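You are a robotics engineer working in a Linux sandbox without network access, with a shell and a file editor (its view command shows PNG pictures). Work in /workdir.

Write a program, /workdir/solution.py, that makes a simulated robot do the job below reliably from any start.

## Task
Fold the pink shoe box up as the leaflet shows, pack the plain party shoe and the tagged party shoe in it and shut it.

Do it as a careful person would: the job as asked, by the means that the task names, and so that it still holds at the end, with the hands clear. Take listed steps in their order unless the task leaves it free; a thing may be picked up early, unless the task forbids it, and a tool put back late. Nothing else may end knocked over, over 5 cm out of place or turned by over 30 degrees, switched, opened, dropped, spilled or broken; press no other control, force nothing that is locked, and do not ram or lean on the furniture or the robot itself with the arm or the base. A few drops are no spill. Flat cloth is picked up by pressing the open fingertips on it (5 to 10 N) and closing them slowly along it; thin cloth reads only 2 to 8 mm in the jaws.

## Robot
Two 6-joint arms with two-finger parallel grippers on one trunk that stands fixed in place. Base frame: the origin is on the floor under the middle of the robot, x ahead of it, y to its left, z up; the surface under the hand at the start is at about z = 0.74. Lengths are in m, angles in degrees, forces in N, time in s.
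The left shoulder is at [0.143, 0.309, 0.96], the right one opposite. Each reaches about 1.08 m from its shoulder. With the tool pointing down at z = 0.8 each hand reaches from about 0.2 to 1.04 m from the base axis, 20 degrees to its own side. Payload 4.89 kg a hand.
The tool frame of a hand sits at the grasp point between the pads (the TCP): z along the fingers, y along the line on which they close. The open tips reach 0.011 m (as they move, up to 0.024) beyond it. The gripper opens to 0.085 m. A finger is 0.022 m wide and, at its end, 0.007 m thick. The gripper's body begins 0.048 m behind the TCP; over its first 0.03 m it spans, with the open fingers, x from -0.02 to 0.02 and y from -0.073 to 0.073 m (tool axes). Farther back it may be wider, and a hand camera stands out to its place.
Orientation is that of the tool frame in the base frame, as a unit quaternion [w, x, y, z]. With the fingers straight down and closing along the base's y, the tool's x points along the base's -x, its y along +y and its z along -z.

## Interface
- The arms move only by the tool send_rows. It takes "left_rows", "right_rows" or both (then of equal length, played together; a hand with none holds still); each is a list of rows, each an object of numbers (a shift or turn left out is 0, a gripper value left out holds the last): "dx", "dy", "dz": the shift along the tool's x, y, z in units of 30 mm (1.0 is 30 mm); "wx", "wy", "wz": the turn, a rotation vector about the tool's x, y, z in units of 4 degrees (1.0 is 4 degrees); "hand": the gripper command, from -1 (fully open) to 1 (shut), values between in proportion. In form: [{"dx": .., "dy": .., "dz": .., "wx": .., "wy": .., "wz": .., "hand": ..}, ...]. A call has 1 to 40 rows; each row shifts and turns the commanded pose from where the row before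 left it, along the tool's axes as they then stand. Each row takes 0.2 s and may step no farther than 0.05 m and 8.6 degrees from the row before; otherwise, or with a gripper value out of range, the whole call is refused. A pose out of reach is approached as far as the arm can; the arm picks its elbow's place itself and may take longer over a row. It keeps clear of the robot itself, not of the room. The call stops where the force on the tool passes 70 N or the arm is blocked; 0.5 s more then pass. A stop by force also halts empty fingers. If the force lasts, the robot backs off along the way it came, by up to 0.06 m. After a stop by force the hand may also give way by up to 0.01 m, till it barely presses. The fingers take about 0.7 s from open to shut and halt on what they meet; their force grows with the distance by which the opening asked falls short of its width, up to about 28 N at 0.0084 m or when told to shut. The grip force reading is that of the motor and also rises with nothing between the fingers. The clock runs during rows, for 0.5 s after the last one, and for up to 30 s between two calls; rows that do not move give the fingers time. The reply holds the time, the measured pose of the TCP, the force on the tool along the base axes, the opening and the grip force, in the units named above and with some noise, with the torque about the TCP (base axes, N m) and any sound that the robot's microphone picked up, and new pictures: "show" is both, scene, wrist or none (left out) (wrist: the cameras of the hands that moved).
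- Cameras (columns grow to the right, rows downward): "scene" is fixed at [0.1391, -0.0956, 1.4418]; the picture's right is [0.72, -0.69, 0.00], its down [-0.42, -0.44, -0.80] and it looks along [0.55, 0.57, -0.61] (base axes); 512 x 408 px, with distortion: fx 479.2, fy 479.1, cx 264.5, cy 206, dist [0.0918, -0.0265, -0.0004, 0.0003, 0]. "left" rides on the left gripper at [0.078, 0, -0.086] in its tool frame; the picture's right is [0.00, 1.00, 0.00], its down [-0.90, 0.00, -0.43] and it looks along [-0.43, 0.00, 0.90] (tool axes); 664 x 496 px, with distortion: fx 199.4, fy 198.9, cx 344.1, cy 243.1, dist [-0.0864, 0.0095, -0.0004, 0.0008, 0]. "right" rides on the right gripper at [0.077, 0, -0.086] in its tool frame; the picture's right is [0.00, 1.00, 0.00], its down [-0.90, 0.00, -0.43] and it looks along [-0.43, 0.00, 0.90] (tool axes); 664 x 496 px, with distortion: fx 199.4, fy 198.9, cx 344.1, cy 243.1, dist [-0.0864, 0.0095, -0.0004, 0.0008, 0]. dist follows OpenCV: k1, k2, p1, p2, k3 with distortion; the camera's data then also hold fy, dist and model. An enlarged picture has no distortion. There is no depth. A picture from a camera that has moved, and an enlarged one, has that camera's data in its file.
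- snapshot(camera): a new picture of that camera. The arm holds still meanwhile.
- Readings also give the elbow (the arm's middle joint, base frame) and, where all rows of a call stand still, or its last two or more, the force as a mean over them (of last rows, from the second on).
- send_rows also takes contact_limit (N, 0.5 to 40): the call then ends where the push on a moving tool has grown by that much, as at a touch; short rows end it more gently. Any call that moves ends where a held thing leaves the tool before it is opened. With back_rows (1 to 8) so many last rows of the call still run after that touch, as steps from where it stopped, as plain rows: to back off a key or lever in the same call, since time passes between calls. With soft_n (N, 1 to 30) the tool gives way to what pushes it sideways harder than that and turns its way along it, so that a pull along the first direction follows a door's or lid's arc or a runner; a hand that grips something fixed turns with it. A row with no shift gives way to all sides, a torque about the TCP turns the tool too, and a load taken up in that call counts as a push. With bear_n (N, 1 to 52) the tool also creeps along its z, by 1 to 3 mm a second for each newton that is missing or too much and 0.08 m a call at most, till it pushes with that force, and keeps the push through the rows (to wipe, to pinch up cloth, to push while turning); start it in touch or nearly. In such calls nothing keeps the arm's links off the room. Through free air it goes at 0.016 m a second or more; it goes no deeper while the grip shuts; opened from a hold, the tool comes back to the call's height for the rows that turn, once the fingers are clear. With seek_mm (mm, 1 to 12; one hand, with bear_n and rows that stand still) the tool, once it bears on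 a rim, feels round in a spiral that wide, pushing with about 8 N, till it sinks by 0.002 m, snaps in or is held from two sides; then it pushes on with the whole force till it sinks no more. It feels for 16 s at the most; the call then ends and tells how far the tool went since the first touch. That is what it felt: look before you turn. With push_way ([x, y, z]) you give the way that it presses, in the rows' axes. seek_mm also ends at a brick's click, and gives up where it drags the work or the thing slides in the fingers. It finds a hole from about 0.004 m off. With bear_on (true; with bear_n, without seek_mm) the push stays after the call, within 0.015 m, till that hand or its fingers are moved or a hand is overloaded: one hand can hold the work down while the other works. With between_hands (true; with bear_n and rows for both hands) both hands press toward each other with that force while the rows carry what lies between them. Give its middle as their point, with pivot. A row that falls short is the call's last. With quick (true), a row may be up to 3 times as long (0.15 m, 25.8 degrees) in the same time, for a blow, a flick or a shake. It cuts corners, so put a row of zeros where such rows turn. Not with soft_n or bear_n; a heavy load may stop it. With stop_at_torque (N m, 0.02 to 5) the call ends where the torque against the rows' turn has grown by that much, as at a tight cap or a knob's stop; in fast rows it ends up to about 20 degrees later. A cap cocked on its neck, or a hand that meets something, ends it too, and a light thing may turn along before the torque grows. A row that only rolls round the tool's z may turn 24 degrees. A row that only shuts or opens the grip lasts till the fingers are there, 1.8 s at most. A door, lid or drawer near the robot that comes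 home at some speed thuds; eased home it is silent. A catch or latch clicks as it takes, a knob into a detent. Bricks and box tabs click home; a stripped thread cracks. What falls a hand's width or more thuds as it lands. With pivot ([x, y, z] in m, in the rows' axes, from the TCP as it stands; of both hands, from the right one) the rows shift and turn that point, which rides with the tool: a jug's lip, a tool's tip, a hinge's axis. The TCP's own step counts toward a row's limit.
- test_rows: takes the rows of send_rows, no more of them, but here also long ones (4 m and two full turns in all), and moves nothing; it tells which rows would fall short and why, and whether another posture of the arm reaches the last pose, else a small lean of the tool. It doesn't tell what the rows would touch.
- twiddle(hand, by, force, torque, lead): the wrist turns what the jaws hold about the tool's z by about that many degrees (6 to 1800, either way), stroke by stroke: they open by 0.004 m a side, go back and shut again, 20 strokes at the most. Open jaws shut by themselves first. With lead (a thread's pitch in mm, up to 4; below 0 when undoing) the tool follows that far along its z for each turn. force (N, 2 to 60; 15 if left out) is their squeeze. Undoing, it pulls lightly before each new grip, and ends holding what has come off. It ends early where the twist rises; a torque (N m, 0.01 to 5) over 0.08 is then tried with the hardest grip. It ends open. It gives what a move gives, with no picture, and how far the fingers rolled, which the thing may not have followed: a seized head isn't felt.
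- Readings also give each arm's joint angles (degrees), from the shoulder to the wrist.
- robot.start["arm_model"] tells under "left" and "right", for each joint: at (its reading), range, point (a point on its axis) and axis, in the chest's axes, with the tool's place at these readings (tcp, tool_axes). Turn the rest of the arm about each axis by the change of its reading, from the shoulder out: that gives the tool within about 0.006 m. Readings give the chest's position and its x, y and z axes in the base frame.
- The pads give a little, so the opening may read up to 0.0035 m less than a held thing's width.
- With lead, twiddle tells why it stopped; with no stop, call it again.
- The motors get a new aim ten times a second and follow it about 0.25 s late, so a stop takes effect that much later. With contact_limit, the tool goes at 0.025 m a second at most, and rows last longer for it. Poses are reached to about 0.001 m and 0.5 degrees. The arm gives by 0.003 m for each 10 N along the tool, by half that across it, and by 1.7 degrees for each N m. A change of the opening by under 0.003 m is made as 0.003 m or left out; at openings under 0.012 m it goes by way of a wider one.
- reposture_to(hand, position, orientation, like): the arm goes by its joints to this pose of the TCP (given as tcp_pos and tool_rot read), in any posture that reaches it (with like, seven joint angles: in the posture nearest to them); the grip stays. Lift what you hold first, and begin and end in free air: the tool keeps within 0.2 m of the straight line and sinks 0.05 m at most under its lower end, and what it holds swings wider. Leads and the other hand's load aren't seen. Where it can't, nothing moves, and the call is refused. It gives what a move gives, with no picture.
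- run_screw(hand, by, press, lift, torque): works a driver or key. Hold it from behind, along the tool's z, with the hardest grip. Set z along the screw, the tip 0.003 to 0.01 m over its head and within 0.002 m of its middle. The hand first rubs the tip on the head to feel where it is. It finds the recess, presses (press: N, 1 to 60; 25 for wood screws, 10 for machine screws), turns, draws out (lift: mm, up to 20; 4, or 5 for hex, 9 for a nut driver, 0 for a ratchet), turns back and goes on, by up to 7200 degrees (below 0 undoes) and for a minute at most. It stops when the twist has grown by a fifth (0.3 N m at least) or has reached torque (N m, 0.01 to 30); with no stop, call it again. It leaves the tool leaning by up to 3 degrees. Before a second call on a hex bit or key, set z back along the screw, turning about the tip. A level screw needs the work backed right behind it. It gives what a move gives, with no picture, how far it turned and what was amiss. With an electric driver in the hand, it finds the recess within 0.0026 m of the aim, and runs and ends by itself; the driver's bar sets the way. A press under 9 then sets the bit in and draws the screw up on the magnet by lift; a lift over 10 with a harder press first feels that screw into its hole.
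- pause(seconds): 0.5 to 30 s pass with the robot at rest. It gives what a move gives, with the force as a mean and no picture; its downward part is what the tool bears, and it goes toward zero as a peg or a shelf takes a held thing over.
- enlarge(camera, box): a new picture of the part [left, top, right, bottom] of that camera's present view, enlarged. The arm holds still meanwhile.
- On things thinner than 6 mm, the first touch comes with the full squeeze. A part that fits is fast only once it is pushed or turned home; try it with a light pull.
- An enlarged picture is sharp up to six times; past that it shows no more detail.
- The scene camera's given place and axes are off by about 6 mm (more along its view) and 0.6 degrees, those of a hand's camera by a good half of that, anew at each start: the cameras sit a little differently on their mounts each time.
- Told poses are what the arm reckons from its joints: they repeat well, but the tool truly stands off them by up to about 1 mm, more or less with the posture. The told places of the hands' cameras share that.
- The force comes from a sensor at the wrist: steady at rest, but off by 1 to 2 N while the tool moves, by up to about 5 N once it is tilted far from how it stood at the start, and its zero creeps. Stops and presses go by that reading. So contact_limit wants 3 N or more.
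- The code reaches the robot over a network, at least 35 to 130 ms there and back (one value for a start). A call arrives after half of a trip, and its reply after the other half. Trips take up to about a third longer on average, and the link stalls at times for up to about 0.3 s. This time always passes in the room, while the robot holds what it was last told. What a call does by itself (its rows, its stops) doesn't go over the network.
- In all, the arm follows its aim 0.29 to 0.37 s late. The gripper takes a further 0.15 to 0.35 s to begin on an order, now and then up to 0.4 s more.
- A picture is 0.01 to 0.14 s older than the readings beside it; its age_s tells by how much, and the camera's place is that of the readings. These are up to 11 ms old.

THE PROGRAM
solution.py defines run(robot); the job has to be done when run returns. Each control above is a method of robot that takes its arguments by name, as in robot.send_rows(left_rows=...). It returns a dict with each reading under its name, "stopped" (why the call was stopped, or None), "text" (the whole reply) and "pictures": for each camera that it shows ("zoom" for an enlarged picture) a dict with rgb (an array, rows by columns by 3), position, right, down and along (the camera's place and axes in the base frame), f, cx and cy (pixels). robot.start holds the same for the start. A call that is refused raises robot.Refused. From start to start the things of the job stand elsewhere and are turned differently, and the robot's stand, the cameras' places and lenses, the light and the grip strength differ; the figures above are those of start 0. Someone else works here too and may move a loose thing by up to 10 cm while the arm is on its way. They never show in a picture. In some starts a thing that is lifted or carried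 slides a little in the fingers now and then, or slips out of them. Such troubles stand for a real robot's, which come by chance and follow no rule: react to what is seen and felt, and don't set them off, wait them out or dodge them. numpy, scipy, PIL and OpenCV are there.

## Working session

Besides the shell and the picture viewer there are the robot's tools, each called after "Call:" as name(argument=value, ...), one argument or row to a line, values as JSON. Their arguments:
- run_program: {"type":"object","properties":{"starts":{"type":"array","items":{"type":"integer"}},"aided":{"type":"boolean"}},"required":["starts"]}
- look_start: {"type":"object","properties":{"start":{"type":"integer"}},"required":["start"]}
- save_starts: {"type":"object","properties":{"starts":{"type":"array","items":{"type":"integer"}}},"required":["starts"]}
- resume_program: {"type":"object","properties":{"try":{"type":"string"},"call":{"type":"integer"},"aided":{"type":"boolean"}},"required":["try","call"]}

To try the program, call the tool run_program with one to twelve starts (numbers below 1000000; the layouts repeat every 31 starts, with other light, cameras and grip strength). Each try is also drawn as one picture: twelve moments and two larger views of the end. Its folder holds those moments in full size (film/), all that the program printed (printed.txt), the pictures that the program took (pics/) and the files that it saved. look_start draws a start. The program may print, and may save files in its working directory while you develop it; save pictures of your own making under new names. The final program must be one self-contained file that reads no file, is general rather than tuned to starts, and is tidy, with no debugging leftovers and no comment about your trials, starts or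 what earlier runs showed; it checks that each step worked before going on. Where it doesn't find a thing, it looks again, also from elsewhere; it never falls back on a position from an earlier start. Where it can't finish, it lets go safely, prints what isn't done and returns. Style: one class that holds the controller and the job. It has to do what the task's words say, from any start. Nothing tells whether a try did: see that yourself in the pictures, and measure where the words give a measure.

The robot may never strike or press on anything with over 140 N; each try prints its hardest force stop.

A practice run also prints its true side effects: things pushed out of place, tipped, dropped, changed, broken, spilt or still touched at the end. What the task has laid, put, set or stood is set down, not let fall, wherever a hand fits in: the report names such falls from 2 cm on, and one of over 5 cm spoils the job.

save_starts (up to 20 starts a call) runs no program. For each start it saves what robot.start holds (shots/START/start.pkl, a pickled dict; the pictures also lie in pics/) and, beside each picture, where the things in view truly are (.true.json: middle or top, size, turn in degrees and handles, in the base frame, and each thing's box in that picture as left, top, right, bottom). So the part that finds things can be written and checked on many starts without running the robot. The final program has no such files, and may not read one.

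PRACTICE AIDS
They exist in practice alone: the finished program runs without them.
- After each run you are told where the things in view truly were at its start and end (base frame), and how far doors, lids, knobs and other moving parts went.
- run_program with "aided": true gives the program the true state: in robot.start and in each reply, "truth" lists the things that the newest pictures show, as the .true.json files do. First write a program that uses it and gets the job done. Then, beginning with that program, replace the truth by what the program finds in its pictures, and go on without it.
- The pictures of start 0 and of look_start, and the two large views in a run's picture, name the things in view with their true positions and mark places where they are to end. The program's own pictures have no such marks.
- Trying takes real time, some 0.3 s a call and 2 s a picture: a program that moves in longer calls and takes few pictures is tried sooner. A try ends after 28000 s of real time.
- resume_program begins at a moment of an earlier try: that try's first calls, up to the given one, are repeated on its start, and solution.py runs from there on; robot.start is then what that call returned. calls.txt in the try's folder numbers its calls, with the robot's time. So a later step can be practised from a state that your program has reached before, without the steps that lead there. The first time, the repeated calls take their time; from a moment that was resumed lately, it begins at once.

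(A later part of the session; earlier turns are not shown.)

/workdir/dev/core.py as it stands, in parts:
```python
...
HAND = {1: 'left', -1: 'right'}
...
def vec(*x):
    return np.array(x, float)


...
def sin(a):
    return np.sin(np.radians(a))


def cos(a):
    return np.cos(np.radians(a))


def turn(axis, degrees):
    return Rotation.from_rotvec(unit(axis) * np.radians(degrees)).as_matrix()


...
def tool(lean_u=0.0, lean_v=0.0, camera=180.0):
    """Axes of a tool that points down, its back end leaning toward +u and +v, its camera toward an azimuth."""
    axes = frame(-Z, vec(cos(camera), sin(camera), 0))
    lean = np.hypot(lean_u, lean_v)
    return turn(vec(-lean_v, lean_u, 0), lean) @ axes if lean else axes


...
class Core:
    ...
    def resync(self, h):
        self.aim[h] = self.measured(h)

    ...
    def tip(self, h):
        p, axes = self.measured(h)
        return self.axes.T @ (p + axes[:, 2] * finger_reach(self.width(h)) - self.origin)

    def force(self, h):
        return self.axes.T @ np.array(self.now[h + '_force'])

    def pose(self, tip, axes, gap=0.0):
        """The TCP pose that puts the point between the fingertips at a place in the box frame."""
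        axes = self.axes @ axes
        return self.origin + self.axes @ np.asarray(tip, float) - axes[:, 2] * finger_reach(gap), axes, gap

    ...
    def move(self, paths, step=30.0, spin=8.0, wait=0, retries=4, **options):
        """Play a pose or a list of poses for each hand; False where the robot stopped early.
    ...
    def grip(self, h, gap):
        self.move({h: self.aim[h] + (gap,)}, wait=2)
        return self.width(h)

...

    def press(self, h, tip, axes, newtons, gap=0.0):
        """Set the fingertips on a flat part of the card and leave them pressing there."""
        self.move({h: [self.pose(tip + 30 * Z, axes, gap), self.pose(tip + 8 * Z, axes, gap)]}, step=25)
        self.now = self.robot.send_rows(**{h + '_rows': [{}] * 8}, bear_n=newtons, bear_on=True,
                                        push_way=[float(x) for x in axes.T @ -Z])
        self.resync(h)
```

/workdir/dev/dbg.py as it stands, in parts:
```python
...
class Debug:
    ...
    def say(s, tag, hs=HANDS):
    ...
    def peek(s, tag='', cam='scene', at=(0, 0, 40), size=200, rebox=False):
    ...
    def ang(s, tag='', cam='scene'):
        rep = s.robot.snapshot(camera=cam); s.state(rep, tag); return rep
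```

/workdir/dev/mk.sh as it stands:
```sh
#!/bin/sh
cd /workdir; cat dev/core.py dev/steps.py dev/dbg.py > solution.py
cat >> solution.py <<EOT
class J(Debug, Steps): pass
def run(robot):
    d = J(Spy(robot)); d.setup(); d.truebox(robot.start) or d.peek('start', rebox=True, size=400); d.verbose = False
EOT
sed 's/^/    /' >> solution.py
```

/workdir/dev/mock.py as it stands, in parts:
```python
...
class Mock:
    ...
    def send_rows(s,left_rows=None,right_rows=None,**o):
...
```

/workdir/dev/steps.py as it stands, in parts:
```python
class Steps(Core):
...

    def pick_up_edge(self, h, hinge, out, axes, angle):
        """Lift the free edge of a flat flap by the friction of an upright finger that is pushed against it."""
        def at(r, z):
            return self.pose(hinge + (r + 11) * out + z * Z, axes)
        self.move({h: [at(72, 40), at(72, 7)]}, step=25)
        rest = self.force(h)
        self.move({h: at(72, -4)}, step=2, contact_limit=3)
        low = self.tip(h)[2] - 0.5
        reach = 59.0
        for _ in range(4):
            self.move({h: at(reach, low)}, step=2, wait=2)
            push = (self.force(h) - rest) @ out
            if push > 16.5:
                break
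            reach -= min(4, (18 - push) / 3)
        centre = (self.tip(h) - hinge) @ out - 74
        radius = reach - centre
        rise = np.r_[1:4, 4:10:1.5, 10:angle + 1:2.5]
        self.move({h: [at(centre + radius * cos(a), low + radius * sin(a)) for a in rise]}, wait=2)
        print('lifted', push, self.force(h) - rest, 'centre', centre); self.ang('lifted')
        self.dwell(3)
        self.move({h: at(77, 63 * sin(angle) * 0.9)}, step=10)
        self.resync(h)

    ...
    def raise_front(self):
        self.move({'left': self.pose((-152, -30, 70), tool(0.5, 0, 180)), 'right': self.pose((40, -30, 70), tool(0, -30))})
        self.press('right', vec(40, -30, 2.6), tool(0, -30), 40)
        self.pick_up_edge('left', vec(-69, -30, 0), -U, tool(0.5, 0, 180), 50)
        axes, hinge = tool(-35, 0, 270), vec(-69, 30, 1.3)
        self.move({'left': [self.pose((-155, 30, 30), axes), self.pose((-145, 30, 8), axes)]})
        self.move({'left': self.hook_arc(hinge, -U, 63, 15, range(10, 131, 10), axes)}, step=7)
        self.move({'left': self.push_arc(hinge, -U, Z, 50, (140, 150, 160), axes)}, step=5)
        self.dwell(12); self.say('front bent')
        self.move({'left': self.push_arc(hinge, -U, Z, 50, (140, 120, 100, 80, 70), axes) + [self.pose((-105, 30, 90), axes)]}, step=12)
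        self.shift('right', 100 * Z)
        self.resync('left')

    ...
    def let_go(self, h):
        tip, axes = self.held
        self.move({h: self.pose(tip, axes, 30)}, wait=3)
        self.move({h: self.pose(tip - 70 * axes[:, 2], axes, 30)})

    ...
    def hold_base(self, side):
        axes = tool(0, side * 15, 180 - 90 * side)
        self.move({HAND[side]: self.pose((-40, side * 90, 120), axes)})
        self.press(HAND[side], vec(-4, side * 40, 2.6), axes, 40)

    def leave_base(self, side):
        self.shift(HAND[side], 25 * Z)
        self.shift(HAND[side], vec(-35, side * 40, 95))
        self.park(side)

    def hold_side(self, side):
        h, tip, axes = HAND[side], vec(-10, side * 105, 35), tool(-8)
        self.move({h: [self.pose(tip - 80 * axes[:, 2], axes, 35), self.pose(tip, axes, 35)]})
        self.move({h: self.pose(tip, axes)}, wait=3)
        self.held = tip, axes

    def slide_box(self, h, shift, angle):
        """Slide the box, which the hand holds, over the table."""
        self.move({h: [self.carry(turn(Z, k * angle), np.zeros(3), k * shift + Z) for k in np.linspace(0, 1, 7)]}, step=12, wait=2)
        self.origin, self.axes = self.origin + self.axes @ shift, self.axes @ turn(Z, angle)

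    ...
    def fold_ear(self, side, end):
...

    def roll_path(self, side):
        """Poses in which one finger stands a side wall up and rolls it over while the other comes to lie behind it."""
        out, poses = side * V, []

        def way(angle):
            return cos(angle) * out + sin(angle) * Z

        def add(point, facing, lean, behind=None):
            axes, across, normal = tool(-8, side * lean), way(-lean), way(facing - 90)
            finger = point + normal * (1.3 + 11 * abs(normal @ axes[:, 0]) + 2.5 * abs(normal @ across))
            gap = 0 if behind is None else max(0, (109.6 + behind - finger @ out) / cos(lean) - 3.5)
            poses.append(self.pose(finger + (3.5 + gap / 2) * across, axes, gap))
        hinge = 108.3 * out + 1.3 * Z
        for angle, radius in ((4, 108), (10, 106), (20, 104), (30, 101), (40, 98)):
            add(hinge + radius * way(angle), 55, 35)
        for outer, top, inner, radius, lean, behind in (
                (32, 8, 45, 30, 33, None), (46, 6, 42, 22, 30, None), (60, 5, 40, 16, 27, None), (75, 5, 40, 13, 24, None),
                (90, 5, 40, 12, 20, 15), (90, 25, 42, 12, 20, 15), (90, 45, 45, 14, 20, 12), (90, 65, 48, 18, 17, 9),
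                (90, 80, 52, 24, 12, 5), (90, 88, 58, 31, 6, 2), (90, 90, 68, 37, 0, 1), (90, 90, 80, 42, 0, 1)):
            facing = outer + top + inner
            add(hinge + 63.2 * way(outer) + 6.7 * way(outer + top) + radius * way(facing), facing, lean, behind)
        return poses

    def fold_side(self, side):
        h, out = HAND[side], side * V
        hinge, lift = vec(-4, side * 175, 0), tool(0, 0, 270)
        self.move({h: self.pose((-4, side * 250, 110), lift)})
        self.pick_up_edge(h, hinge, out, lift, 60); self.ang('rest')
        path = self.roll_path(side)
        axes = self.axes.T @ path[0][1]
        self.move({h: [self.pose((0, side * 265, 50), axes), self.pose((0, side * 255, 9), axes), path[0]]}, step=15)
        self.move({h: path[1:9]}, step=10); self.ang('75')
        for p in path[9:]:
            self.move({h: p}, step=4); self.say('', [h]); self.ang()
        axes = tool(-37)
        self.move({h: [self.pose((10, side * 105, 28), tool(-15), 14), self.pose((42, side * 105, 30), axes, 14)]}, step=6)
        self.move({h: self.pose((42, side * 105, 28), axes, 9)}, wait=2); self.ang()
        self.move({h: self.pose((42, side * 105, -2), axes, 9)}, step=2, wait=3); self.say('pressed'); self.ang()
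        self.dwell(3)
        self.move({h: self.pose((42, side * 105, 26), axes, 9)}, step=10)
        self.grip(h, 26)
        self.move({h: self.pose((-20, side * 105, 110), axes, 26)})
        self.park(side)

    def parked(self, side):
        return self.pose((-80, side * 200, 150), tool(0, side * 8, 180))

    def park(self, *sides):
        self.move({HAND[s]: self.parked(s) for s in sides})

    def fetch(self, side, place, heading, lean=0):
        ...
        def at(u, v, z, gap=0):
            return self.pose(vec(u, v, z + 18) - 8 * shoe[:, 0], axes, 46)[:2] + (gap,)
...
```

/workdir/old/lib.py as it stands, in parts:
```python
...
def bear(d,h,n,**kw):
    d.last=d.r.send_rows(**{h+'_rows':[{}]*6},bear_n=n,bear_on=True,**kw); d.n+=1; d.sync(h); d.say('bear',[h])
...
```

Call:
resume_program(
  try="036_start10",
  call=61,
  aided=true,
)

```text
start 10: the program ran to its end; ended at 275 s after 45 calls; force stops 1, the hardest at 74 N; side effects: none; picture: runs/037_start10/film.png
truly, at the start (base frame, m): pink shoe box middle [0.659, -0.012, 0.741], turned -126.0 degrees; plain party shoe middle [0.974, 0.12, 0.76], turned -64.0 degrees; pink shoe box inside top [0.663, -0.014, 0.743], turned -126.0 degrees; tagged party shoe middle [0.6, -0.288, 0.76], turned -12.0 degrees; pink shoe box left front ear middle [0.657, 0.157, 0.741], turned to -0.0 degrees (shut 90.0, open 0.0); pink shoe box right back ear middle [0.661, -0.18, 0.741], turned to 0.0 degrees (shut 90.0, open 0.0); pink shoe box right lid wing middle [0.753, -0.227, 0.741], turned to 0.0 degrees (shut 90.0, open 0.0); pink shoe box left inner wall middle [0.781, 0.159, 0.741], turned to 0.0 degrees (shut 90.0, open 0.0); pink shoe box left wall top middle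 [0.761, 0.131, 0.741], turned to 0.0 degrees (shut 90.0, open 0.0); pink shoe box right inner wall middle [0.538, -0.182, 0.741], turned to 0.0 degrees (shut 90.0, open 0.0); pink shoe box right wall top middle [0.558, -0.154, 0.741], turned to 0.0 degrees (shut 90.0, open 0.0); pink shoe box left outer wall middle [0.741, 0.102, 0.741], turned to 0.0 degrees (shut 90.0, open 0.0); pink shoe box right outer wall middle [0.578, -0.126, 0.741], turned to 0.0 degrees (shut 90.0, open 0.0); pink shoe box front wall middle [0.578, 0.047, 0.741], turned to 0.0 degrees (shut 90.0, open 0.0); pink shoe box back wall middle [0.741, -0.07, 0.741], turned to -0.0 degrees (shut 90.0, open 0.0); pink shoe box lid middle [0.822, -0.128, 0.741], turned to -0.0 degrees (shut 90.0, open 0.0)
truly, at the end (base frame, m): pink shoe box middle [0.649, -0.027, 0.741], turned -129.0 degrees; plain party shoe middle [0.974, 0.12, 0.76], turned -64.0 degrees; pink shoe box inside top [0.652, -0.029, 0.743], turned -129.0 degrees; tagged party shoe middle [0.6, -0.288, 0.76], turned -12.0 degrees; pink shoe box right inner wall middle [0.574, -0.119, 0.81], turned to 61.2 degrees (shut 90.0, open 0.0); pink shoe box right wall top middle [0.556, -0.141, 0.794], turned to 44.0 degrees (shut 90.0, open 0.0); pink shoe box right front ear middle [0.55, -0.083, 0.774], turned to 87.1 degrees (shut 90.0, open 0.0); pink shoe box right lid wing middle [0.636, -0.171, 0.873], turned to -0.4 degrees (shut 90.0, open 0.0); pink shoe box left front ear middle [0.667, 0.13, 0.77], turned to -25.6 degrees (shut 90.0, open 0.0); pink shoe box right outer wall middle [0.568, -0.126, 0.766], turned to 50.7 degrees (shut 90.0, open 0.0); pink shoe box right back ear middle [0.613, -0.135, 0.774], turned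 to 87.7 degrees (shut 90.0, open 0.0); pink shoe box left inner wall middle [0.781, 0.136, 0.742], turned to 0.5 degrees (shut 90.0, open 0.0); pink shoe box left wall top middle [0.759, 0.109, 0.742], turned to -0.5 degrees (shut 90.0, open 0.0); pink shoe box left lid wing middle [0.788, 0.016, 0.873], turned to 0.1 degrees (shut 90.0, open 0.0); pink shoe box left outer wall middle [0.737, 0.082, 0.742], turned to 0.1 degrees (shut 90.0, open 0.0); pink shoe box front wall middle [0.593, 0.019, 0.773], turned to 84.8 degrees (shut 90.0, open 0.0)
truly, parts that move: pink shoe box left front ear turns from 90 (shut) to 0 (open) degrees: -0 at the start, -51.5 to -0 on the way, -25.6 at the end; pink shoe box right back ear turns from 90 (shut) to 0 (open) degrees: 0 at the start, -65.2 to 148.8 on the way, 87.7 at the end; pink shoe box right lid wing turns from 90 (shut) to 0 (open) degrees: 0 at the start, -0.5 to 6 on the way, -0.4 at the end; pink shoe box left inner wall turns from 90 (shut) to 0 (open) degrees: 0 at the start, 0 to 1.5 on the way, 0.5 at the end; pink shoe box left wall top turns from 90 (shut) to 0 (open) degrees: 0 at the start, -0.7 to 1.7 on the way, -0.5 at the end; pink shoe box right inner wall turns from 90 (shut) to 0 (open) degrees: 0 at the start, 0 to 112.8 on the way, 61.2 at the end; pink shoe box right wall top turns from 90 (shut) to 0 (open) degrees: 0 at the start, 0 to 77.3 on the way, 44 at the end; pink shoe box left outer wall turns from 90 (shut) to 0 (open) degrees: 0 at the start, 0 to 3.8 on the way, 0.1 at the end
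[3] |r [ -3.8 -257.5 -0.2] F[-0.7 -1.7 2.4] w0.0 STOP in row 6 (right hand): the force on the tool changed by as much as was asked; the
lifted 19.325445776660214 [-0.6 -8.9 12.2] centre 1.080949999472523
   T lifted BW=82 FW=84 RIW=58 ROW=-0 RWT=5
   T rest BW=82 FW=84 RIW=31 ROW=0 RWT=1
   T 75 BW=82 FW=84 RIW=76 ROW=53 RWT=12
[14] |r [ 0.7 -114.3 77.4] F[-0.6 -2.6 1.7] w20.9
   T  BW=82 FW=84 RIW=78 ROW=69 RWT=11
[16] |r [ 0.9 -112.2 75. ] F[ 0.8 -4.4 8.3] w27.6 err[ 1. -0.4 2.9]
   T  BW=82 FW=84 RIW=80 ROW=72 RWT=12
[18] |r [ 1.5 -106.8 69.1] F[ 2.1 -2.6 7.2] w31.6 err[1.4 0.4 2.5]
   T  BW=82 FW=84 RIW=86 ROW=81 RWT=11
[20] |r [ 0.7 -101.8 60.7] F[-0.7 -1.2 8.2] w28.8 err[0.7 1. 2.7]
   T  BW=82 FW=84 RIW=113 ROW=90 RWT=11
[22] |r [ 1.3 -99.6 52.2] F[ 2.3 -6.7 9.7] w34.4 err[ 1.5 -0. 3. ]
   T  BW=82 FW=84 RIW=110 ROW=91 RWT=30
[24] |r [ 1.2 -98.1 44.1] F[ 3.2 -4.4 11.1] w33.6 err[ 1.3 -0.3 4. ]
   T  BW=82 FW=84 RIW=92 ROW=91 RWT=61
[26] |r [ 1.1 -96.7 40.1] F[ 0.9 0.3 17.7] w34.9 err[1.2 2.3 7.5]
   T  BW=83 FW=84 RIW=84 ROW=89 RWT=73
[28] |r [ 1.5 -97.4 32.7] F[ 2.4 6.7 17.2] w35.1 err[1.7 4.6 7.7]
   T  BW=84 FW=84 RIW=93 ROW=89 RWT=77
   T  BW=84 FW=84 RIW=94 ROW=89 RWT=77
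[33] |r [ 37.6 -99.6 40.6] F[-1.7 -1.1 7.7] w35.1 STOP in row 12 (right hand): the force on the tool passed its limit at 74 N (the readin
[33] pressed |l [-0.4 38.5 5.3] F[-2.5 0.4 7.4] w0.0 err[ 3.2 -0.9 0.6] |r [ 37.6 -99.6 40.6] F[-1.7 -1.1 7.7] w35.1 STOP in row 12 (right hand): the force on the tool passed its limit at 74 N (the readin
   T  BW=84 FW=84 RIW=95 ROW=90 RWT=76
   T right FW=85 RIW=61 ROW=51 RWT=44
```

```bash
cd /workdir; python3 - <<'EOF'
s=open('dev/steps.py').read()
a=s.index('        def add(point'); b=s.index('    def fold_side(')
s=s[:a]+'''        def add(point, facing, lean, gap=0, behind=None):
            axes, across, normal = tool(-8, side * lean), way(-lean), way(facing - 90)
            finger = point + normal * (1.3 + 11 * abs(normal @ axes[:, 0]) + 2.5 * abs(normal @ across))
            if behind:
                gap = (109.6 + behind - finger @ out) / cos(lean) - 3.5
            poses.append(self.pose(finger + (3.5 + gap / 2) * across, axes, gap))
        hinge = 108.3 * out + 1.3 * Z
        for angle, radius in ((4, 107), (10, 104), (20, 102), (30, 100), (40, 99)):
            add(hinge + radius * way(angle), 55, 35)
        for outer, top, inner, radius, lean, gap, behind in (
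                (32, 8, 45, 36, 33, 0, 0), (46, 8, 45, 36, 30, 10, 0), (60, 8, 45, 36, 27, 25, 0), (75, 8, 45, 36, 24, 40, 0),
                (90, 10, 48, 36, 20, 55, 0), (90, 28, 50, 37, 20, 55, 0), (90, 45, 52, 38, 18, 0, 12), (90, 60, 55, 39, 14, 0, 9),
                (90, 73, 58, 40, 8, 0, 6), (90, 83, 63, 41, 3, 0, 4), (90, 88, 70, 42, 0, 0, 3), (90, 90, 78, 42, 0, 0, 3)):
            facing = outer + top + inner
            add(hinge + 63.2 * way(outer) + 6.7 * way(outer + top) + radius * way(facing), facing, lean, gap, behind)
        return poses

'''+s[b:]
s=s.replace("self.move({h: self.pose((42, side * 105, -2), axes, 9)}, step=2, wait=3)","self.move({h: self.pose((42, side * 105, -4), axes, 9)}, step=2, wait=3)")
open('dev/steps.py','w').write(s)
EOF
dev/mk.sh <<'EOF'
d.only='ROW RWT RIW'
d.fold_side(-1); d.leave_base(1); d.peek('right', rebox=True)
EOF
```

```text
(no output)
```

Call:
resume_program(
  try="036_start10",
  call=61,
  aided=true,
)

```text
start 10: the program ran to its end; ended at 272 s after 46 calls; force stops 0; side effects: none; picture: runs/038_start10/film.png
truly, at the start (base frame, m): pink shoe box middle [0.659, -0.012, 0.741], turned -126.0 degrees; plain party shoe middle [0.974, 0.12, 0.76], turned -64.0 degrees; pink shoe box inside top [0.663, -0.014, 0.743], turned -126.0 degrees; tagged party shoe middle [0.6, -0.288, 0.76], turned -12.0 degrees; pink shoe box left front ear middle [0.657, 0.157, 0.741], turned to -0.0 degrees (shut 90.0, open 0.0); pink shoe box right back ear middle [0.661, -0.18, 0.741], turned to 0.0 degrees (shut 90.0, open 0.0); pink shoe box right lid wing middle [0.753, -0.227, 0.741], turned to 0.0 degrees (shut 90.0, open 0.0); pink shoe box left inner wall middle [0.781, 0.159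, 0.741], turned to 0.0 degrees (shut 90.0, open 0.0); pink shoe box left wall top middle [0.761, 0.131, 0.741], turned to 0.0 degrees (shut 90.0, open 0.0); pink shoe box right inner wall middle [0.538, -0.182, 0.741], turned to 0.0 degrees (shut 90.0, open 0.0); pink shoe box right wall top middle [0.558, -0.154, 0.741], turned to 0.0 degrees (shut 90.0, open 0.0); pink shoe box left outer wall middle [0.741, 0.102, 0.741], turned to 0.0 degrees (shut 90.0, open 0.0); pink shoe box right outer wall middle [0.578, -0.126, 0.741], turned to 0.0 degrees (shut 90.0, open 0.0); pink shoe box front wall middle [0.578, 0.047, 0.741], turned to 0.0 degrees (shut 90.0, open 0.0); pink shoe box back wall middle [0.741, -0.07, 0.741], turned to -0.0 degrees (shut 90.0, open 0.0); pink shoe box lid middle [0.822, -0.128, 0.741], turned to -0.0 degrees (shut 90.0, open 0.0)
truly, at the end (base frame, m): pink shoe box middle [0.667, -0.01, 0.741], turned -124.0 degrees; plain party shoe middle [0.974, 0.12, 0.76], turned -64.0 degrees; pink shoe box inside top [0.67, -0.012, 0.743], turned -124.0 degrees; tagged party shoe middle [0.6, -0.288, 0.76], turned -12.0 degrees; pink shoe box right wall top middle [0.585, -0.133, 0.794], turned to 38.8 degrees (shut 90.0, open 0.0); pink shoe box right inner wall middle [0.602, -0.108, 0.805], turned to 75.1 degrees (shut 90.0, open 0.0); pink shoe box left front ear middle [0.67, 0.148, 0.77], turned to -25.6 degrees (shut 90.0, open 0.0); pink shoe box right front ear middle [0.574, -0.075, 0.774], turned to 89.3 degrees (shut 90.0, open 0.0); pink shoe box right outer wall middle [0.596, -0.117, 0.766], turned to 51.7 degrees (shut 90.0, open 0.0); pink shoe box left lid wing middle [0.803, 0.044, 0.873], turned to 0.1 degrees (shut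 90.0, open 0.0); pink shoe box left inner wall middle [0.783, 0.164, 0.742], turned to 0.5 degrees (shut 90.0, open 0.0); pink shoe box left wall top middle [0.764, 0.135, 0.742], turned to -0.6 degrees (shut 90.0, open 0.0); pink shoe box right lid wing middle [0.669, -0.157, 0.873], turned to -0.4 degrees (shut 90.0, open 0.0); pink shoe box left outer wall middle [0.744, 0.106, 0.742], turned to 0.3 degrees (shut 90.0, open 0.0); pink shoe box right back ear middle [0.642, -0.122, 0.775], turned to 86.4 degrees (shut 90.0, open 0.0); pink shoe box left back ear middle [0.814, 0.048, 0.77], turned to -34.9 degrees (shut 90.0, open 0.0)
truly, parts that move: pink shoe box left front ear turns from 90 (shut) to 0 (open) degrees: -0 at the start, -25.6 to -0 on the way, -25.6 at the end; pink shoe box right back ear turns from 90 (shut) to 0 (open) degrees: 0 at the start, 0 to 93.3 on the way, 86.4 at the end; pink shoe box right lid wing turns from 90 (shut) to 0 (open) degrees: 0 at the start, -0.4 to 0 on the way, -0.4 at the end; pink shoe box left inner wall turns from 90 (shut) to 0 (open) degrees: 0 at the start, 0 to 0.5 on the way, 0.5 at the end; pink shoe box left wall top turns from 90 (shut) to 0 (open) degrees: 0 at the start, -0.7 to 0 on the way, -0.6 at the end; pink shoe box right inner wall turns from 90 (shut) to 0 (open) degrees: 0 at the start, 0 to 133.5 on the way, 75.1 at the end; pink shoe box right wall top turns from 90 (shut) to 0 (open) degrees: 0 at the start, 0 to 69.4 on the way, 38.8 at the end; pink shoe box left outer wall turns from 90 (shut) to 0 (open) degrees: 0 at the start, 0 to 0.4 on the way, 0.3 at the end
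[3] |r [ -3.6 -257.8 -0.1] F[0.7 0. 2.1] w0.0 STOP in row 6 (right hand): the force on the tool changed by as much as was asked; the
lifted 18.301590723973344 [-0.9 -9.5 12.2] centre 1.1632255029091993
   T lifted RIW=59 ROW=-0 RWT=4
   T rest RIW=31 ROW=0 RWT=1
   T 75 RIW=52 ROW=70 RWT=9
[14] |r [ 0.5 -108. 82.2] F[ 1. -1.3 0.8] w55.2
   T  RIW=53 ROW=87 RWT=9
[16] |r [ 0.3 -99.4 71. ] F[ 1.6 -1.8 2.8] w55.6
   T  RIW=66 ROW=90 RWT=12
[18] |r [ 0.5 -95.5 58.7] F[ 0.6 -1.6 2.5] w55.6
   T  RIW=85 ROW=91 RWT=13
[20] |r [ 0.4 -94.3 48.6] F[0.3 0.6 2.7] w52.4
   T  RIW=103 ROW=90 RWT=12
[22] |r [ 0.2 -94.4 40.6] F[ 0.1 -0. 2.3] w43.5
   T  RIW=120 ROW=88 RWT=11
[24] |r [ 0.3 -96.9 32.6] F[1.3 0.8 2.2] w35.1
   T  RIW=134 ROW=90 RWT=12
[26] |r [ -0.1 -98.4 28. ] F[-0.1 4. 2.8] w27.6
   T  RIW=131 ROW=90 RWT=24
[28] |r [ 0.2 -101.6 24.3] F[ 2.4 5.5 -0.1] w20.0
   T  RIW=127 ROW=90 RWT=39
   T  RIW=122 ROW=90 RWT=55
[34] pressed |l [-2.1 37.9 4.8] F[ 1.2 1.3 38.4] w0.0 err[ 1.5 -1.5 0.1] |r [ 40.9 -105.5 15. ] F[ -3.3 -11.6 46.6] w10.4 err[-0.7 -0.4 19.3]
   T  RIW=110 ROW=90 RWT=69
   T right RIW=75 ROW=52 RWT=39
```

```bash
cd /workdir; python3 - <<'EOF'
s=open('dev/steps.py').read()
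a=s.index('        for outer, top, inner, radius'); b=s.index('            facing = outer')
s=s[:a]+'''        for outer, top, inner, radius, lean, gap, behind in (
                (32, 45, 8, 32, 33, 0, 0), (46, 45, 8, 32, 30, 10, 0), (60, 45, 8, 32, 27, 25, 0), (75, 45, 8, 32, 24, 40, 0),
                (90, 48, 10, 32, 20, 55, 0), (90, 68, 10, 33, 20, 55, 0), (90, 85, 12, 34, 18, 0, 12), (90, 90, 25, 35, 14, 0, 9),
                (90, 90, 41, 37, 8, 0, 6), (90, 90, 56, 39, 3, 0, 4), (90, 90, 68, 40, 0, 0, 3), (90, 90, 78, 41, 0, 0, 3)):
'''+s[b:]
s=s.replace("def pick_up_edge(self, h, hinge, out, axes, angle):","def pick_up_edge(self, h, hinge, out, length, axes, newtons, angle):")
s=s.replace("[at(72, 40), at(72, 7)]","[at(length + 9, 40), at(length + 9, 7)]").replace("at(72, -4)","at(length + 9, -4)").replace("reach = 59.0","reach = length - newtons / 5")
s=s.replace("if push > 16.5:","if push > newtons - 1.5:").replace("(18 - push) / 3","(newtons - push) / 3").replace("@ out - 74","@ out - 11 - length").replace("at(77, 63 * sin(angle) * 0.9)","at(length + 14, length * sin(angle) * 0.9)")
s=s.replace("-U, tool(0.5, 0, 180), 50)","-U, 63, tool(0.5, 0, 180), 18, 50)")
s=s.replace("vec(-4, side * 175, 0), tool(0, 0, 270)","vec(-4, side * 171.5, 0), tool(0, 0, 270)").replace("self.pick_up_edge(h, hinge, out, lift, 60)","self.pick_up_edge(h, hinge, out, 66.7, lift, 10, 60)")
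s=s.replace("self.move({h: self.pose((42, side * 105, -4), axes, 9)}, step=2, wait=3)","self.move({h: self.pose((42, side * 105, -1), axes, 9)}, step=2, wait=3)")
open('dev/steps.py','w').write(s)
EOF
dev/mk.sh <<'EOF'
d.only='ROW RWT RIW'
d.fold_side(-1); d.leave_base(1); d.peek('right', rebox=True)
EOF
```

```text
(no output)
```

Call:
resume_program(
  try="036_start10",
  call=61,
  aided=true,
)

```text
start 10: the program ran to its end; ended at 268 s after 44 calls; force stops 0; side effects: none; picture: runs/039_start10/film.png
truly, at the start (base frame, m): pink shoe box middle [0.659, -0.012, 0.741], turned -126.0 degrees; plain party shoe middle [0.974, 0.12, 0.76], turned -64.0 degrees; pink shoe box inside top [0.663, -0.014, 0.743], turned -126.0 degrees; tagged party shoe middle [0.6, -0.288, 0.76], turned -12.0 degrees; pink shoe box left front ear middle [0.657, 0.157, 0.741], turned to -0.0 degrees (shut 90.0, open 0.0); pink shoe box right back ear middle [0.661, -0.18, 0.741], turned to 0.0 degrees (shut 90.0, open 0.0); pink shoe box right lid wing middle [0.753, -0.227, 0.741], turned to 0.0 degrees (shut 90.0, open 0.0); pink shoe box left inner wall middle [0.781, 0.159, 0.741], turned to 0.0 degrees (shut 90.0, open 0.0); pink shoe box left wall top middle [0.761, 0.131, 0.741], turned to 0.0 degrees (shut 90.0, open 0.0); pink shoe box right inner wall middle [0.538, -0.182, 0.741], turned to 0.0 degrees (shut 90.0, open 0.0); pink shoe box right wall top middle [0.558, -0.154, 0.741], turned to 0.0 degrees (shut 90.0, open 0.0); pink shoe box left outer wall middle [0.741, 0.102, 0.741], turned to 0.0 degrees (shut 90.0, open 0.0); pink shoe box right outer wall middle [0.578, -0.126, 0.741], turned to 0.0 degrees (shut 90.0,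 open 0.0); pink shoe box front wall middle [0.578, 0.047, 0.741], turned to 0.0 degrees (shut 90.0, open 0.0); pink shoe box back wall middle [0.741, -0.07, 0.741], turned to -0.0 degrees (shut 90.0, open 0.0); pink shoe box lid middle [0.822, -0.128, 0.741], turned to -0.0 degrees (shut 90.0, open 0.0)
truly, at the end (base frame, m): pink shoe box middle [0.669, -0.012, 0.741], turned -122.0 degrees; plain party shoe middle [0.974, 0.12, 0.76], turned -64.0 degrees; pink shoe box inside top [0.672, -0.014, 0.743], turned -122.0 degrees; tagged party shoe middle [0.6, -0.288, 0.76], turned -12.0 degrees; pink shoe box left front ear middle [0.669, 0.145, 0.771], turned to -25.6 degrees (shut 90.0, open 0.0); pink shoe box right wall top middle [0.613, -0.101, 0.805], turned to 82.8 degrees (shut 90.0, open 0.0); pink shoe box left lid wing middle [0.796, 0.051, 0.874], turned to 0.1 degrees (shut 90.0, open 0.0); pink shoe box right front ear middle [0.58, -0.08, 0.773], turned to 89.6 degrees (shut 90.0, open 0.0); pink shoe box left inner wall middle [0.78, 0.165, 0.742], turned to 0.5 degrees (shut 90.0, open 0.0); pink shoe box left wall top middle [0.762, 0.136, 0.742], turned to -0.6 degrees (shut 90.0, open 0.0); pink shoe box right lid wing middle [0.667, -0.153, 0.874], turned to -0.4 degrees (shut 90.0, open 0.0); pink shoe box right outer wall middle [0.611, -0.104, 0.773], turned to 89.6 degrees (shut 90.0, open 0.0); pink shoe box right inner wall middle [0.615, -0.098, 0.774], turned to 96.5 degrees (shut 90.0, open 0.0); pink shoe box left outer wall middle [0.743, 0.107, 0.742], turned to 0.4 degrees (shut 90.0, open 0.0); pink shoe box right back ear middle [0.646, -0.121, 0.773], turned to 89.6 degrees (shut 90.0, open 0.0); pink shoe box left back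 ear middle [0.813, 0.052, 0.771], turned to -34.8 degrees (shut 90.0, open 0.0)
truly, parts that move: pink shoe box left front ear turns from 90 (shut) to 0 (open) degrees: -0 at the start, -25.6 to -0 on the way, -25.6 at the end; pink shoe box right back ear turns from 90 (shut) to 0 (open) degrees: 0 at the start, 0 to 94.8 on the way, 89.6 at the end; pink shoe box right lid wing turns from 90 (shut) to 0 (open) degrees: 0 at the start, -0.4 to 0 on the way, -0.4 at the end; pink shoe box left inner wall turns from 90 (shut) to 0 (open) degrees: 0 at the start, 0 to 0.5 on the way, 0.5 at the end; pink shoe box left wall top turns from 90 (shut) to 0 (open) degrees: 0 at the start, -0.7 to 0 on the way, -0.6 at the end; pink shoe box right inner wall turns from 90 (shut) to 0 (open) degrees: 0 at the start, 0 to 130.3 on the way, 96.5 at the end; pink shoe box right wall top turns from 90 (shut) to 0 (open) degrees: 0 at the start, 0 to 86 on the way, 82.8 at the end; pink shoe box left outer wall turns from 90 (shut) to 0 (open) degrees: 0 at the start, 0 to 0.5 on the way, 0.4 at the end
[3] |r [ -3.8 -257.5 -0.2] F[-0.7 -1.7 2.4] w0.0 STOP in row 6 (right hand): the force on the tool changed by as much as was asked; the
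lifted 11.354433364868187 [ 1.3 -5.   4.8] centre 0.9456579032200665
   T lifted RIW=47 ROW=-0 RWT=16
   T rest RIW=24 ROW=0 RWT=4
   T 75 RIW=39 ROW=78 RWT=12
[13] |r [ -0.3 -107.5 78.2] F[-0.4 -2.8 1. ] w55.6
   T  RIW=44 ROW=91 RWT=15
[15] |r [ -0.2 -99.3 68.1] F[ 0.4 -3.2 3.7] w56.4 err[-0.1 0.3 1.4]
   T  RIW=60 ROW=91 RWT=19
[17] |r [ 0.2 -96.4 57. ] F[-0.2 -1.1 3.5] w54.0 err[ 0.2 -0.3 1.5]
   T  RIW=83 ROW=91 RWT=20
[19] |r [ -0.6 -94.7 47.2] F[ 1.2 -1.5 2.3] w48.9
   T  RIW=101 ROW=90 RWT=18
[21] |r [ -0.2 -94.7 39.9] F[0.5 0.6 1.8] w42.0
   T  RIW=116 ROW=88 RWT=17
[23] |r [ 0.3 -96.7 33.4] F[1.2 1.8 2.6] w34.0
   T  RIW=130 ROW=90 RWT=16
[25] |r [ -0.5 -97.8 30.2] F[-0.3 2.9 2.2] w26.5 err[-0.5 1.4 1.2]
   T  RIW=130 ROW=90 RWT=24
[27] |r [ -0.2 -100.6 26.4] F[-0.3 4.8 3.3] w19.2 err[-0.2 1.8 1.2]
   T  RIW=127 ROW=90 RWT=37
   T  RIW=121 ROW=90 RWT=57
[33] pressed |l [-1.2 37.5 4.9] F[ 2.9 2.4 38. ] w0.0 err[ 2.4 -1.9 0.1] |r [ 38.6 -105.3 15. ] F[ 0.5 -10.1 37. ] w10.8 err[-3. -0.3 16.3]
   T  RIW=110 ROW=90 RWT=70
   T right RIW=96 ROW=90 RWT=83
```

```bash
cd /workdir; python3 - <<'EOF'
s=open('dev/core.py').read()
a=s.index('    def press(')
s=s[:a]+'''    def bear(self, h, newtons, seconds, stay=False):
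        """Push straight down with a force."""
        self.now = self.robot.send_rows(**{h + '_rows': [{}] * round(5 * seconds)}, bear_n=newtons, bear_on=stay,
                                        push_way=(self.aim[h][1].T @ -Z).tolist())
        self.clicks += self.now['text'].count('click')
        self.resync(h)

    def press(self, h, tip, axes, newtons):
        """Set the fingertips on a flat part of the card and leave them pressing there."""
        self.move({h: [self.pose(tip + 30 * Z, axes), self.pose(tip + 8 * Z, axes)]}, step=25)
        self.bear(h, newtons, 1.6, stay=True)
'''
open('dev/core.py','w').write(s)
s=open('dev/steps.py').read()
a=s.index('    def roll_path('); b=s.index('    def parked(')
s=s[:a]+'''    def roll_path(self, side):
        """Poses in which one finger stands a side wall up and rolls it over while the other comes to lie behind it."""
        out, poses = side * V, []

        def way(angle):
            return cos(angle) * out + sin(angle) * Z

        def add(point, facing, lean, slant, gap=0, behind=None):
            axes, across, normal = turn(U, -side * lean) @ tool(-slant), way(-lean), way(facing - 90)
            finger = point + slant * U + normal * (1.3 + 11 * abs(normal @ axes[:, 0]) + 2.5 * abs(normal @ across))
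            if behind:
                gap = (109.6 + behind - finger @ out) / cos(lean) - 3.5
            poses.append(self.pose(finger + (3.5 + gap / 2) * across, axes, gap))
        hinge = 108.3 * out + 1.3 * Z
        for angle, radius in ((5, 107), (10, 104), (20, 102), (30, 100), (40, 99)):
            add(hinge + radius * way(angle), 55, 35, 15)
        for outer, top, inner, radius, *hand in (
                (32, 8, 45, 36, 33, 20, 0), (46, 8, 45, 36, 30, 26, 10), (60, 8, 45, 36, 27, 32, 25), (75, 8, 45, 36, 24, 37, 40),
                (90, 10, 48, 36, 20, 37, 55), (90, 12, 66, 37, 20, 37, 55), (90, 13, 85, 38, 18, 37, 0, 12),
                (90, 14, 103, 39, 13, 37, 0, 9), (90, 15, 120, 41, 7, 37, 0, 6), (90, 20, 130, 43, 2, 37, 0, 3),
                (90, 35, 128, 44, 0, 37, 0, 1)):
            facing = outer + top + inner
            add(hinge + 63.2 * way(outer) + 6.7 * way(outer + top) + radius * way(facing), facing, *hand)
        return poses

    def fold_side(self, side):
        h = HAND[side]
        hinge, lift = vec(-4, side * 177, 0), tool(0, 0, 270)
        self.move({h: self.pose((-4, side * 250, 110), lift)})
        self.pick_up_edge(h, hinge, side * V, 61.2, lift, 15, 60); self.ang('rest')
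        path = self.roll_path(side)
        axes = self.axes.T @ path[0][1]
        self.move({h: [self.pose((15, side * 265, 50), axes), self.pose((15, side * 255, 10), axes), path[0]]}, step=15)
        self.move({h: path[1:9]}, step=10); self.ang('75')
        self.move({h: path[9:]}, step=5); self.ang('rolled'); self.say('rolled')
        axes = tool(-37)
        self.move({h: self.pose((37, side * 105, 26), axes, 14)}, wait=2); self.ang(); self.say('14')
        self.leave_base(-side)
        self.grip(h, 9); self.ang(); self.say('9')
        self.clicks = 0
        for newtons in (30, 40, 50):
            self.bear(h, newtons, 4); self.say(f'pressed {self.clicks}', [h]); self.ang()
            if self.clicks:
                break
        self.move({h: self.pose(self.tip(h) + 3 * Z, axes, 26)}, wait=3)
        self.move({h: self.pose((-20, side * 105, 110), axes, 26)})
        self.park(side)

'''+s[b:]
open('dev/steps.py','w').write(s)
EOF
dev/mk.sh <<'EOF'
d.only='ROW RWT RIW box'
d.fold_side(-1); d.peek('right', rebox=True)
d.only='LOW LWT LIW box BW FW'
d.hold_side(-1); d.slide_box('right', vec(-30,-60,0), 14); d.let_go('right'); d.park(1); d.peek('slid', rebox=True)
d.hold_base(-1)
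for e in (1,-1): d.fold_ear(1,e)
d.peek('ears', rebox=True)
d.fold_side(1); d.only=None; d.peek('left', rebox=True)
EOF
```

```text
(no output)
```

Call:
resume_program(
  try="036_start10",
  call=61,
  aided=true,
)

```text
start 10: the program ran to its end; ended at 394 s after 83 calls; force stops 2, the hardest at 70 N; side effects: none; picture: runs/040_start10/film.png
truly, at the start (base frame, m): pink shoe box middle [0.659, -0.012, 0.741], turned -126.0 degrees; plain party shoe middle [0.974, 0.12, 0.76], turned -64.0 degrees; pink shoe box inside top [0.663, -0.014, 0.743], turned -126.0 degrees; tagged party shoe middle [0.6, -0.288, 0.76], turned -12.0 degrees; pink shoe box left front ear middle [0.657, 0.157, 0.741], turned to -0.0 degrees (shut 90.0, open 0.0); pink shoe box right back ear middle [0.661, -0.18, 0.741], turned to 0.0 degrees (shut 90.0, open 0.0); pink shoe box right lid wing middle [0.753, -0.227, 0.741], turned to 0.0 degrees (shut 90.0, open 0.0); pink shoe box left inner wall middle [0.781, 0.159, 0.741], turned to 0.0 degrees (shut 90.0, open 0.0); pink shoe box left wall top middle [0.761, 0.131, 0.741], turned to 0.0 degrees (shut 90.0, open 0.0); pink shoe box right inner wall middle [0.538, -0.182, 0.741], turned to 0.0 degrees (shut 90.0, open 0.0); pink shoe box right wall top middle [0.558, -0.154, 0.741], turned to 0.0 degrees (shut 90.0, open 0.0); pink shoe box left outer wall middle [0.741, 0.102, 0.741], turned to 0.0 degrees (shut 90.0, open 0.0); pink shoe box right outer wall middle [0.578, -0.126, 0.741], turned to 0.0 degrees (shut 90.0, open 0.0); pink shoe box front wall middle [0.578, 0.047, 0.741], turned to 0.0 degrees (shut 90.0, open 0.0); pink shoe box back wall middle [0.741, -0.07, 0.741],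 turned to -0.0 degrees (shut 90.0, open 0.0); pink shoe box lid middle [0.822, -0.128, 0.741], turned to -0.0 degrees (shut 90.0, open 0.0)
truly, at the end (base frame, m): pink shoe box middle [0.596, -0.054, 0.741], turned -108.0 degrees; plain party shoe middle [0.974, 0.12, 0.76], turned -64.0 degrees; pink shoe box inside top [0.6, -0.056, 0.743], turned -108.0 degrees; tagged party shoe middle [0.6, -0.288, 0.76], turned -12.0 degrees; pink shoe box left inner wall middle [0.661, 0.144, 0.742], turned to 0.1 degrees (shut 90.0, open 0.0); pink shoe box left lid wing middle [0.697, 0.039, 0.874], turned to 0.1 degrees (shut 90.0, open 0.0); pink shoe box right wall top middle [0.563, -0.154, 0.805], turned to 78.6 degrees (shut 90.0, open 0.0); pink shoe box left front ear middle [0.591, 0.053, 0.771], turned to 98.0 degrees (shut 90.0, open 0.0); pink shoe box left wall top middle [0.65, 0.112, 0.742], turned to 0.0 degrees (shut 90.0, open 0.0); pink shoe box right front ear middle [0.528, -0.143, 0.771], turned to 89.6 degrees (shut 90.0, open 0.0); pink shoe box right lid wing middle [0.623, -0.19, 0.874], turned to -0.4 degrees (shut 90.0, open 0.0); pink shoe box left outer wall middle [0.639, 0.079, 0.742], turned to 0.0 degrees (shut 90.0, open 0.0); pink shoe box right outer wall middle [0.562, -0.158, 0.773], turned to 89.7 degrees (shut 90.0, open 0.0); pink shoe box right inner wall middle [0.564, -0.151, 0.775], turned to 100.6 degrees (shut 90.0, open 0.0); pink shoe box left back ear middle [0.666, 0.038, 0.771], turned to 81.7 degrees (shut 90.0, open 0.0); pink shoe box right back ear middle [0.599, -0.166, 0.771], turned to 89.6 degrees (shut 90.0, open 0.0)
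truly, parts that move: pink shoe box left front ear turns from 90 (shut) to 0 (open) degrees: -0 at the start, -27.9 to 163.6 on the way, 98 at the end; pink shoe box right back ear turns from 90 (shut) to 0 (open) degrees: 0 at the start, 0 to 90 on the way, 89.6 at the end; pink shoe box right lid wing turns from 90 (shut) to 0 (open) degrees: 0 at the start, -0.4 to 0 on the way, -0.4 at the end; pink shoe box left inner wall turns from 90 (shut) to 0 (open) degrees: 0 at the start, 0 to 0.5 on the way, 0.1 at the end; pink shoe box left wall top turns from 90 (shut) to 0 (open) degrees: 0 at the start, -0.7 to 0 on the way, 0 at the end; pink shoe box right inner wall turns from 90 (shut) to 0 (open) degrees: 0 at the start, 0 to 126.3 on the way, 100.6 at the end; pink shoe box right wall top turns from 90 (shut) to 0 (open) degrees: 0 at the start, 0 to 82 on the way, 78.6 at the end; pink shoe box left outer wall turns from 90 (shut) to 0 (open) degrees: 0 at the start, 0 to 0.8 on the way, 0 at the end
0 RIW=126 ROW=90 RWT=37
[16] rolled |l [-3.3 39.4 4.7] F[-2.5 4. 38.7] w0.0 |r [ 36.8 -99.3 28.8] F[-0.1 2.6 0.1] w20.9
   T   box [0. 0. 1.] a0.0 t0 RIW=122 ROW=90 RWT=53
[18] 14 |l [-3.3 39.3 4.7] F[-2.9 4.3 38.8] w0.0 |r [ 36.6 -104.1 25.6] F[0. 4.7 0.2] w12.0
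   T   box [ 0.6 -0.8  2. ] a0.0 t0 RIW=120 ROW=90 RWT=60
[23] 9 |l [-80.2 199. 149.7] F[0.3 0.1 0.2] w0.0 |r [ 36.9 -105.8 26.2] F[ 0.7 -1.2 0.9] w9.2
[24] pressed 2 |r [ 36.6 -104.9 14.7] F[ 0.6 -7.4 30.1] w9.2 ## heard: click, click
   T   box [0. 0. 1.] a0.0 t0 RIW=99 ROW=90 RWT=82
   T right  box [-3.  -0.9  1. ] a0.0 t0 RIW=98 ROW=90 RWT=81
   T slid  box [-1.5 -1.7  1. ] a0.0 t0 BW=88 FW=88
[39] |r [ -4.1 -41.1 5.4] F[-2.2 -1.4 4.1] w0.0 STOP in row 6 (right hand): the force on the tool passed its limit at 70 N (the reading
[40] pressed |r [ -3.4 -41. 4.7] F[-7.7 -6.1 38.7] w6.9
[45] |l [-116.2 160.8 25.7] F[0.2 1.1 0.5] w0.0 STOP in row 9 (right hand): the force on the tool passed its limit at 70 N (the reading
   T ears  box [ 3.2 -8.4  1. ] a-1.0 t0 BW=91 FW=91 LOW=0 LWT=-0
[52] |l [ -4.5 258.5 -0. ] F[ 0.1 -0.2 1.3] w0.0 STOP in row 6 (left hand): the force on the tool changed by as much as was asked; the c
lifted 2.542723592466516 [ 0.2 -0.  -0.5] centre -14.399924609370217
   T lifted  box [  2.9 -20.4   1. ] a0.0 t0 BW=91 FW=91 LIW=0 LOW=1 LWT=0
   T rest  box [  2.9 -20.4   1. ] a0.0 t0 BW=91 FW=91 LIW=0 LWT=0
   T 75  box [  2.9 -20.4   1. ] a0.0 t0 BW=91 FW=91 LOW=1 LWT=-0
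   T rolled  box [  2.9 -20.4   1. ] a0.0 t0 BW=91 FW=91 LOW=1 LWT=-0
[66] rolled |l [ 37. 100. 29.] F[-0.4 0.6 0.9] w21.1 |r [ -3.7 -34.7 5.6] F[ 0.1 0.1 -0.2] w6.0 err[ 2.2 -1.8 0.9]
   T   box [  5.4 -16.1   1. ] a1.0 t0 BW=91 FW=91 LIW=0 LOW=0 LWT=-0
[68] 14 |l [ 36.9 105.4 25.6] F[-0.6 0.3 0.8] w14.4 |r [ -3.6 -34.7 5.6] F[ 0.1 -0.2 0.5] w6.4 err[ 2.3 -1.9 0.9]
   T   box [ 8.2 -9.6  1. ] a2.0 t0 BW=91 FW=91 LIW=0 LOW=0 LWT=-0
[73] 9 |l [ 37. 105.3 25.6] F[-0.1 0.4 0.5] w8.8 |r [ -79.9 -200. 151. ] F[-0.4 -0.1 0.3] w0.0
[74] pressed 0 |l [ 38.1 104.7 9.4] F[ 0.4 1.9 30.5] w8.8
   T   box [ 6.9 -9.1  1. ] a3.0 t0 BW=91 FW=91 LIW=0 LOW=0 LWT=-0
[76] pressed 0 |l [ 38.2 104.8 9.1] F[-0.8 0.3 40.9] w8.8
   T   box [ 6.9 -9.1  1. ] a3.0 t0 BW=91 FW=91 LIW=0 LOW=0 LWT=-0
[78] pressed 0 |l [ 38.2 104.8 8.9] F[-1.6 0.5 51.1] w8.8
   T   box [ 6.9 -9.1  1. ] a3.0 t0 BW=91 FW=91 LIW=0 LOW=0 LWT=-0
   T left  box [-3.3 -7.8  1. ] a4.0 t0 LBE=82 LFE=98 LIW=0 LLW=0 LOW=0 LWT=0 RBE=90 RFE=90 RIW=101 RLW=-0 ROW=90 RWT=79
```

```bash
cd /workdir; python3 - <<'EOF'
s=open('dev/core.py').read()
s=s.replace('''        self.move({h: [self.pose(tip + 30 * Z, axes), self.pose(tip + 8 * Z, axes)]}, step=25)
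''','''        self.move({h: self.pose(tip + 30 * Z, axes)}, step=25, wait=1)
        self.resync(h)
        self.move({h: self.pose(tip + 8 * Z, axes)}, step=25)
''')
open('dev/core.py','w').write(s)
s=open('dev/steps.py').read()
a=s.index('        for angle, radius in ((5, 107)'); b=s.index('            facing = outer')
s=s[:a]+'''        for outer, top, inner, radius, *hand in (
                (0, 0, 40, 27, 35, 15), (6, 5, 48, 26, 35, 15), (18, 8, 52, 26, 35, 15),
                (32, 8, 54, 26, 33, 20), (46, 8, 54, 27, 30, 26, 10), (60, 8, 54, 28, 27, 32, 25), (75, 8, 54, 29, 24, 37, 40),
                (90, 10, 55, 31, 20, 37, 55), (90, 30, 55, 33, 20, 37, 50), (90, 48, 56, 35, 18, 37, 0, 12),
                (90, 65, 57, 37, 13, 37, 0, 9), (90, 78, 60, 39, 7, 37, 0, 6), (90, 86, 68, 40, 2, 37, 0, 4),
                (90, 88, 79, 40, 0, 37, 0, 2)):
'''+s[b:]
s=s.replace("side * V, 61.2, lift, 15, 60)","side * V, 61.2, lift, 15, 78)")
s=s.replace("self.pose((15, side * 255, 10), axes), path[0]]}","self.pose((15, side * 245, 14), axes), path[0]]}")
s=s.replace('''        self.move({h: path[1:9]}, step=10); self.ang('75')
        self.move({h: path[9:]}, step=5); self.ang('rolled'); self.say('rolled')
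''','''        self.move({h: path[1:7]}, step=10); self.ang('75')
        for p in path[7:]:
            self.move({h: p}, step=5); self.say('', [h]); self.ang()
''')
s=s.replace('''        self.move({HAND[s]: self.parked(s) for s in sides})
''','''        self.move({HAND[s]: self.parked(s) for s in sides}, wait=1)
        for s in sides:
            self.resync(HAND[s])
''')
open('dev/steps.py','w').write(s)
EOF
dev/mk.sh <<'EOF'
d.only='ROW RWT RIW'
d.fold_side(-1); d.peek('right', rebox=True)
EOF
```

```text
(no output)
```

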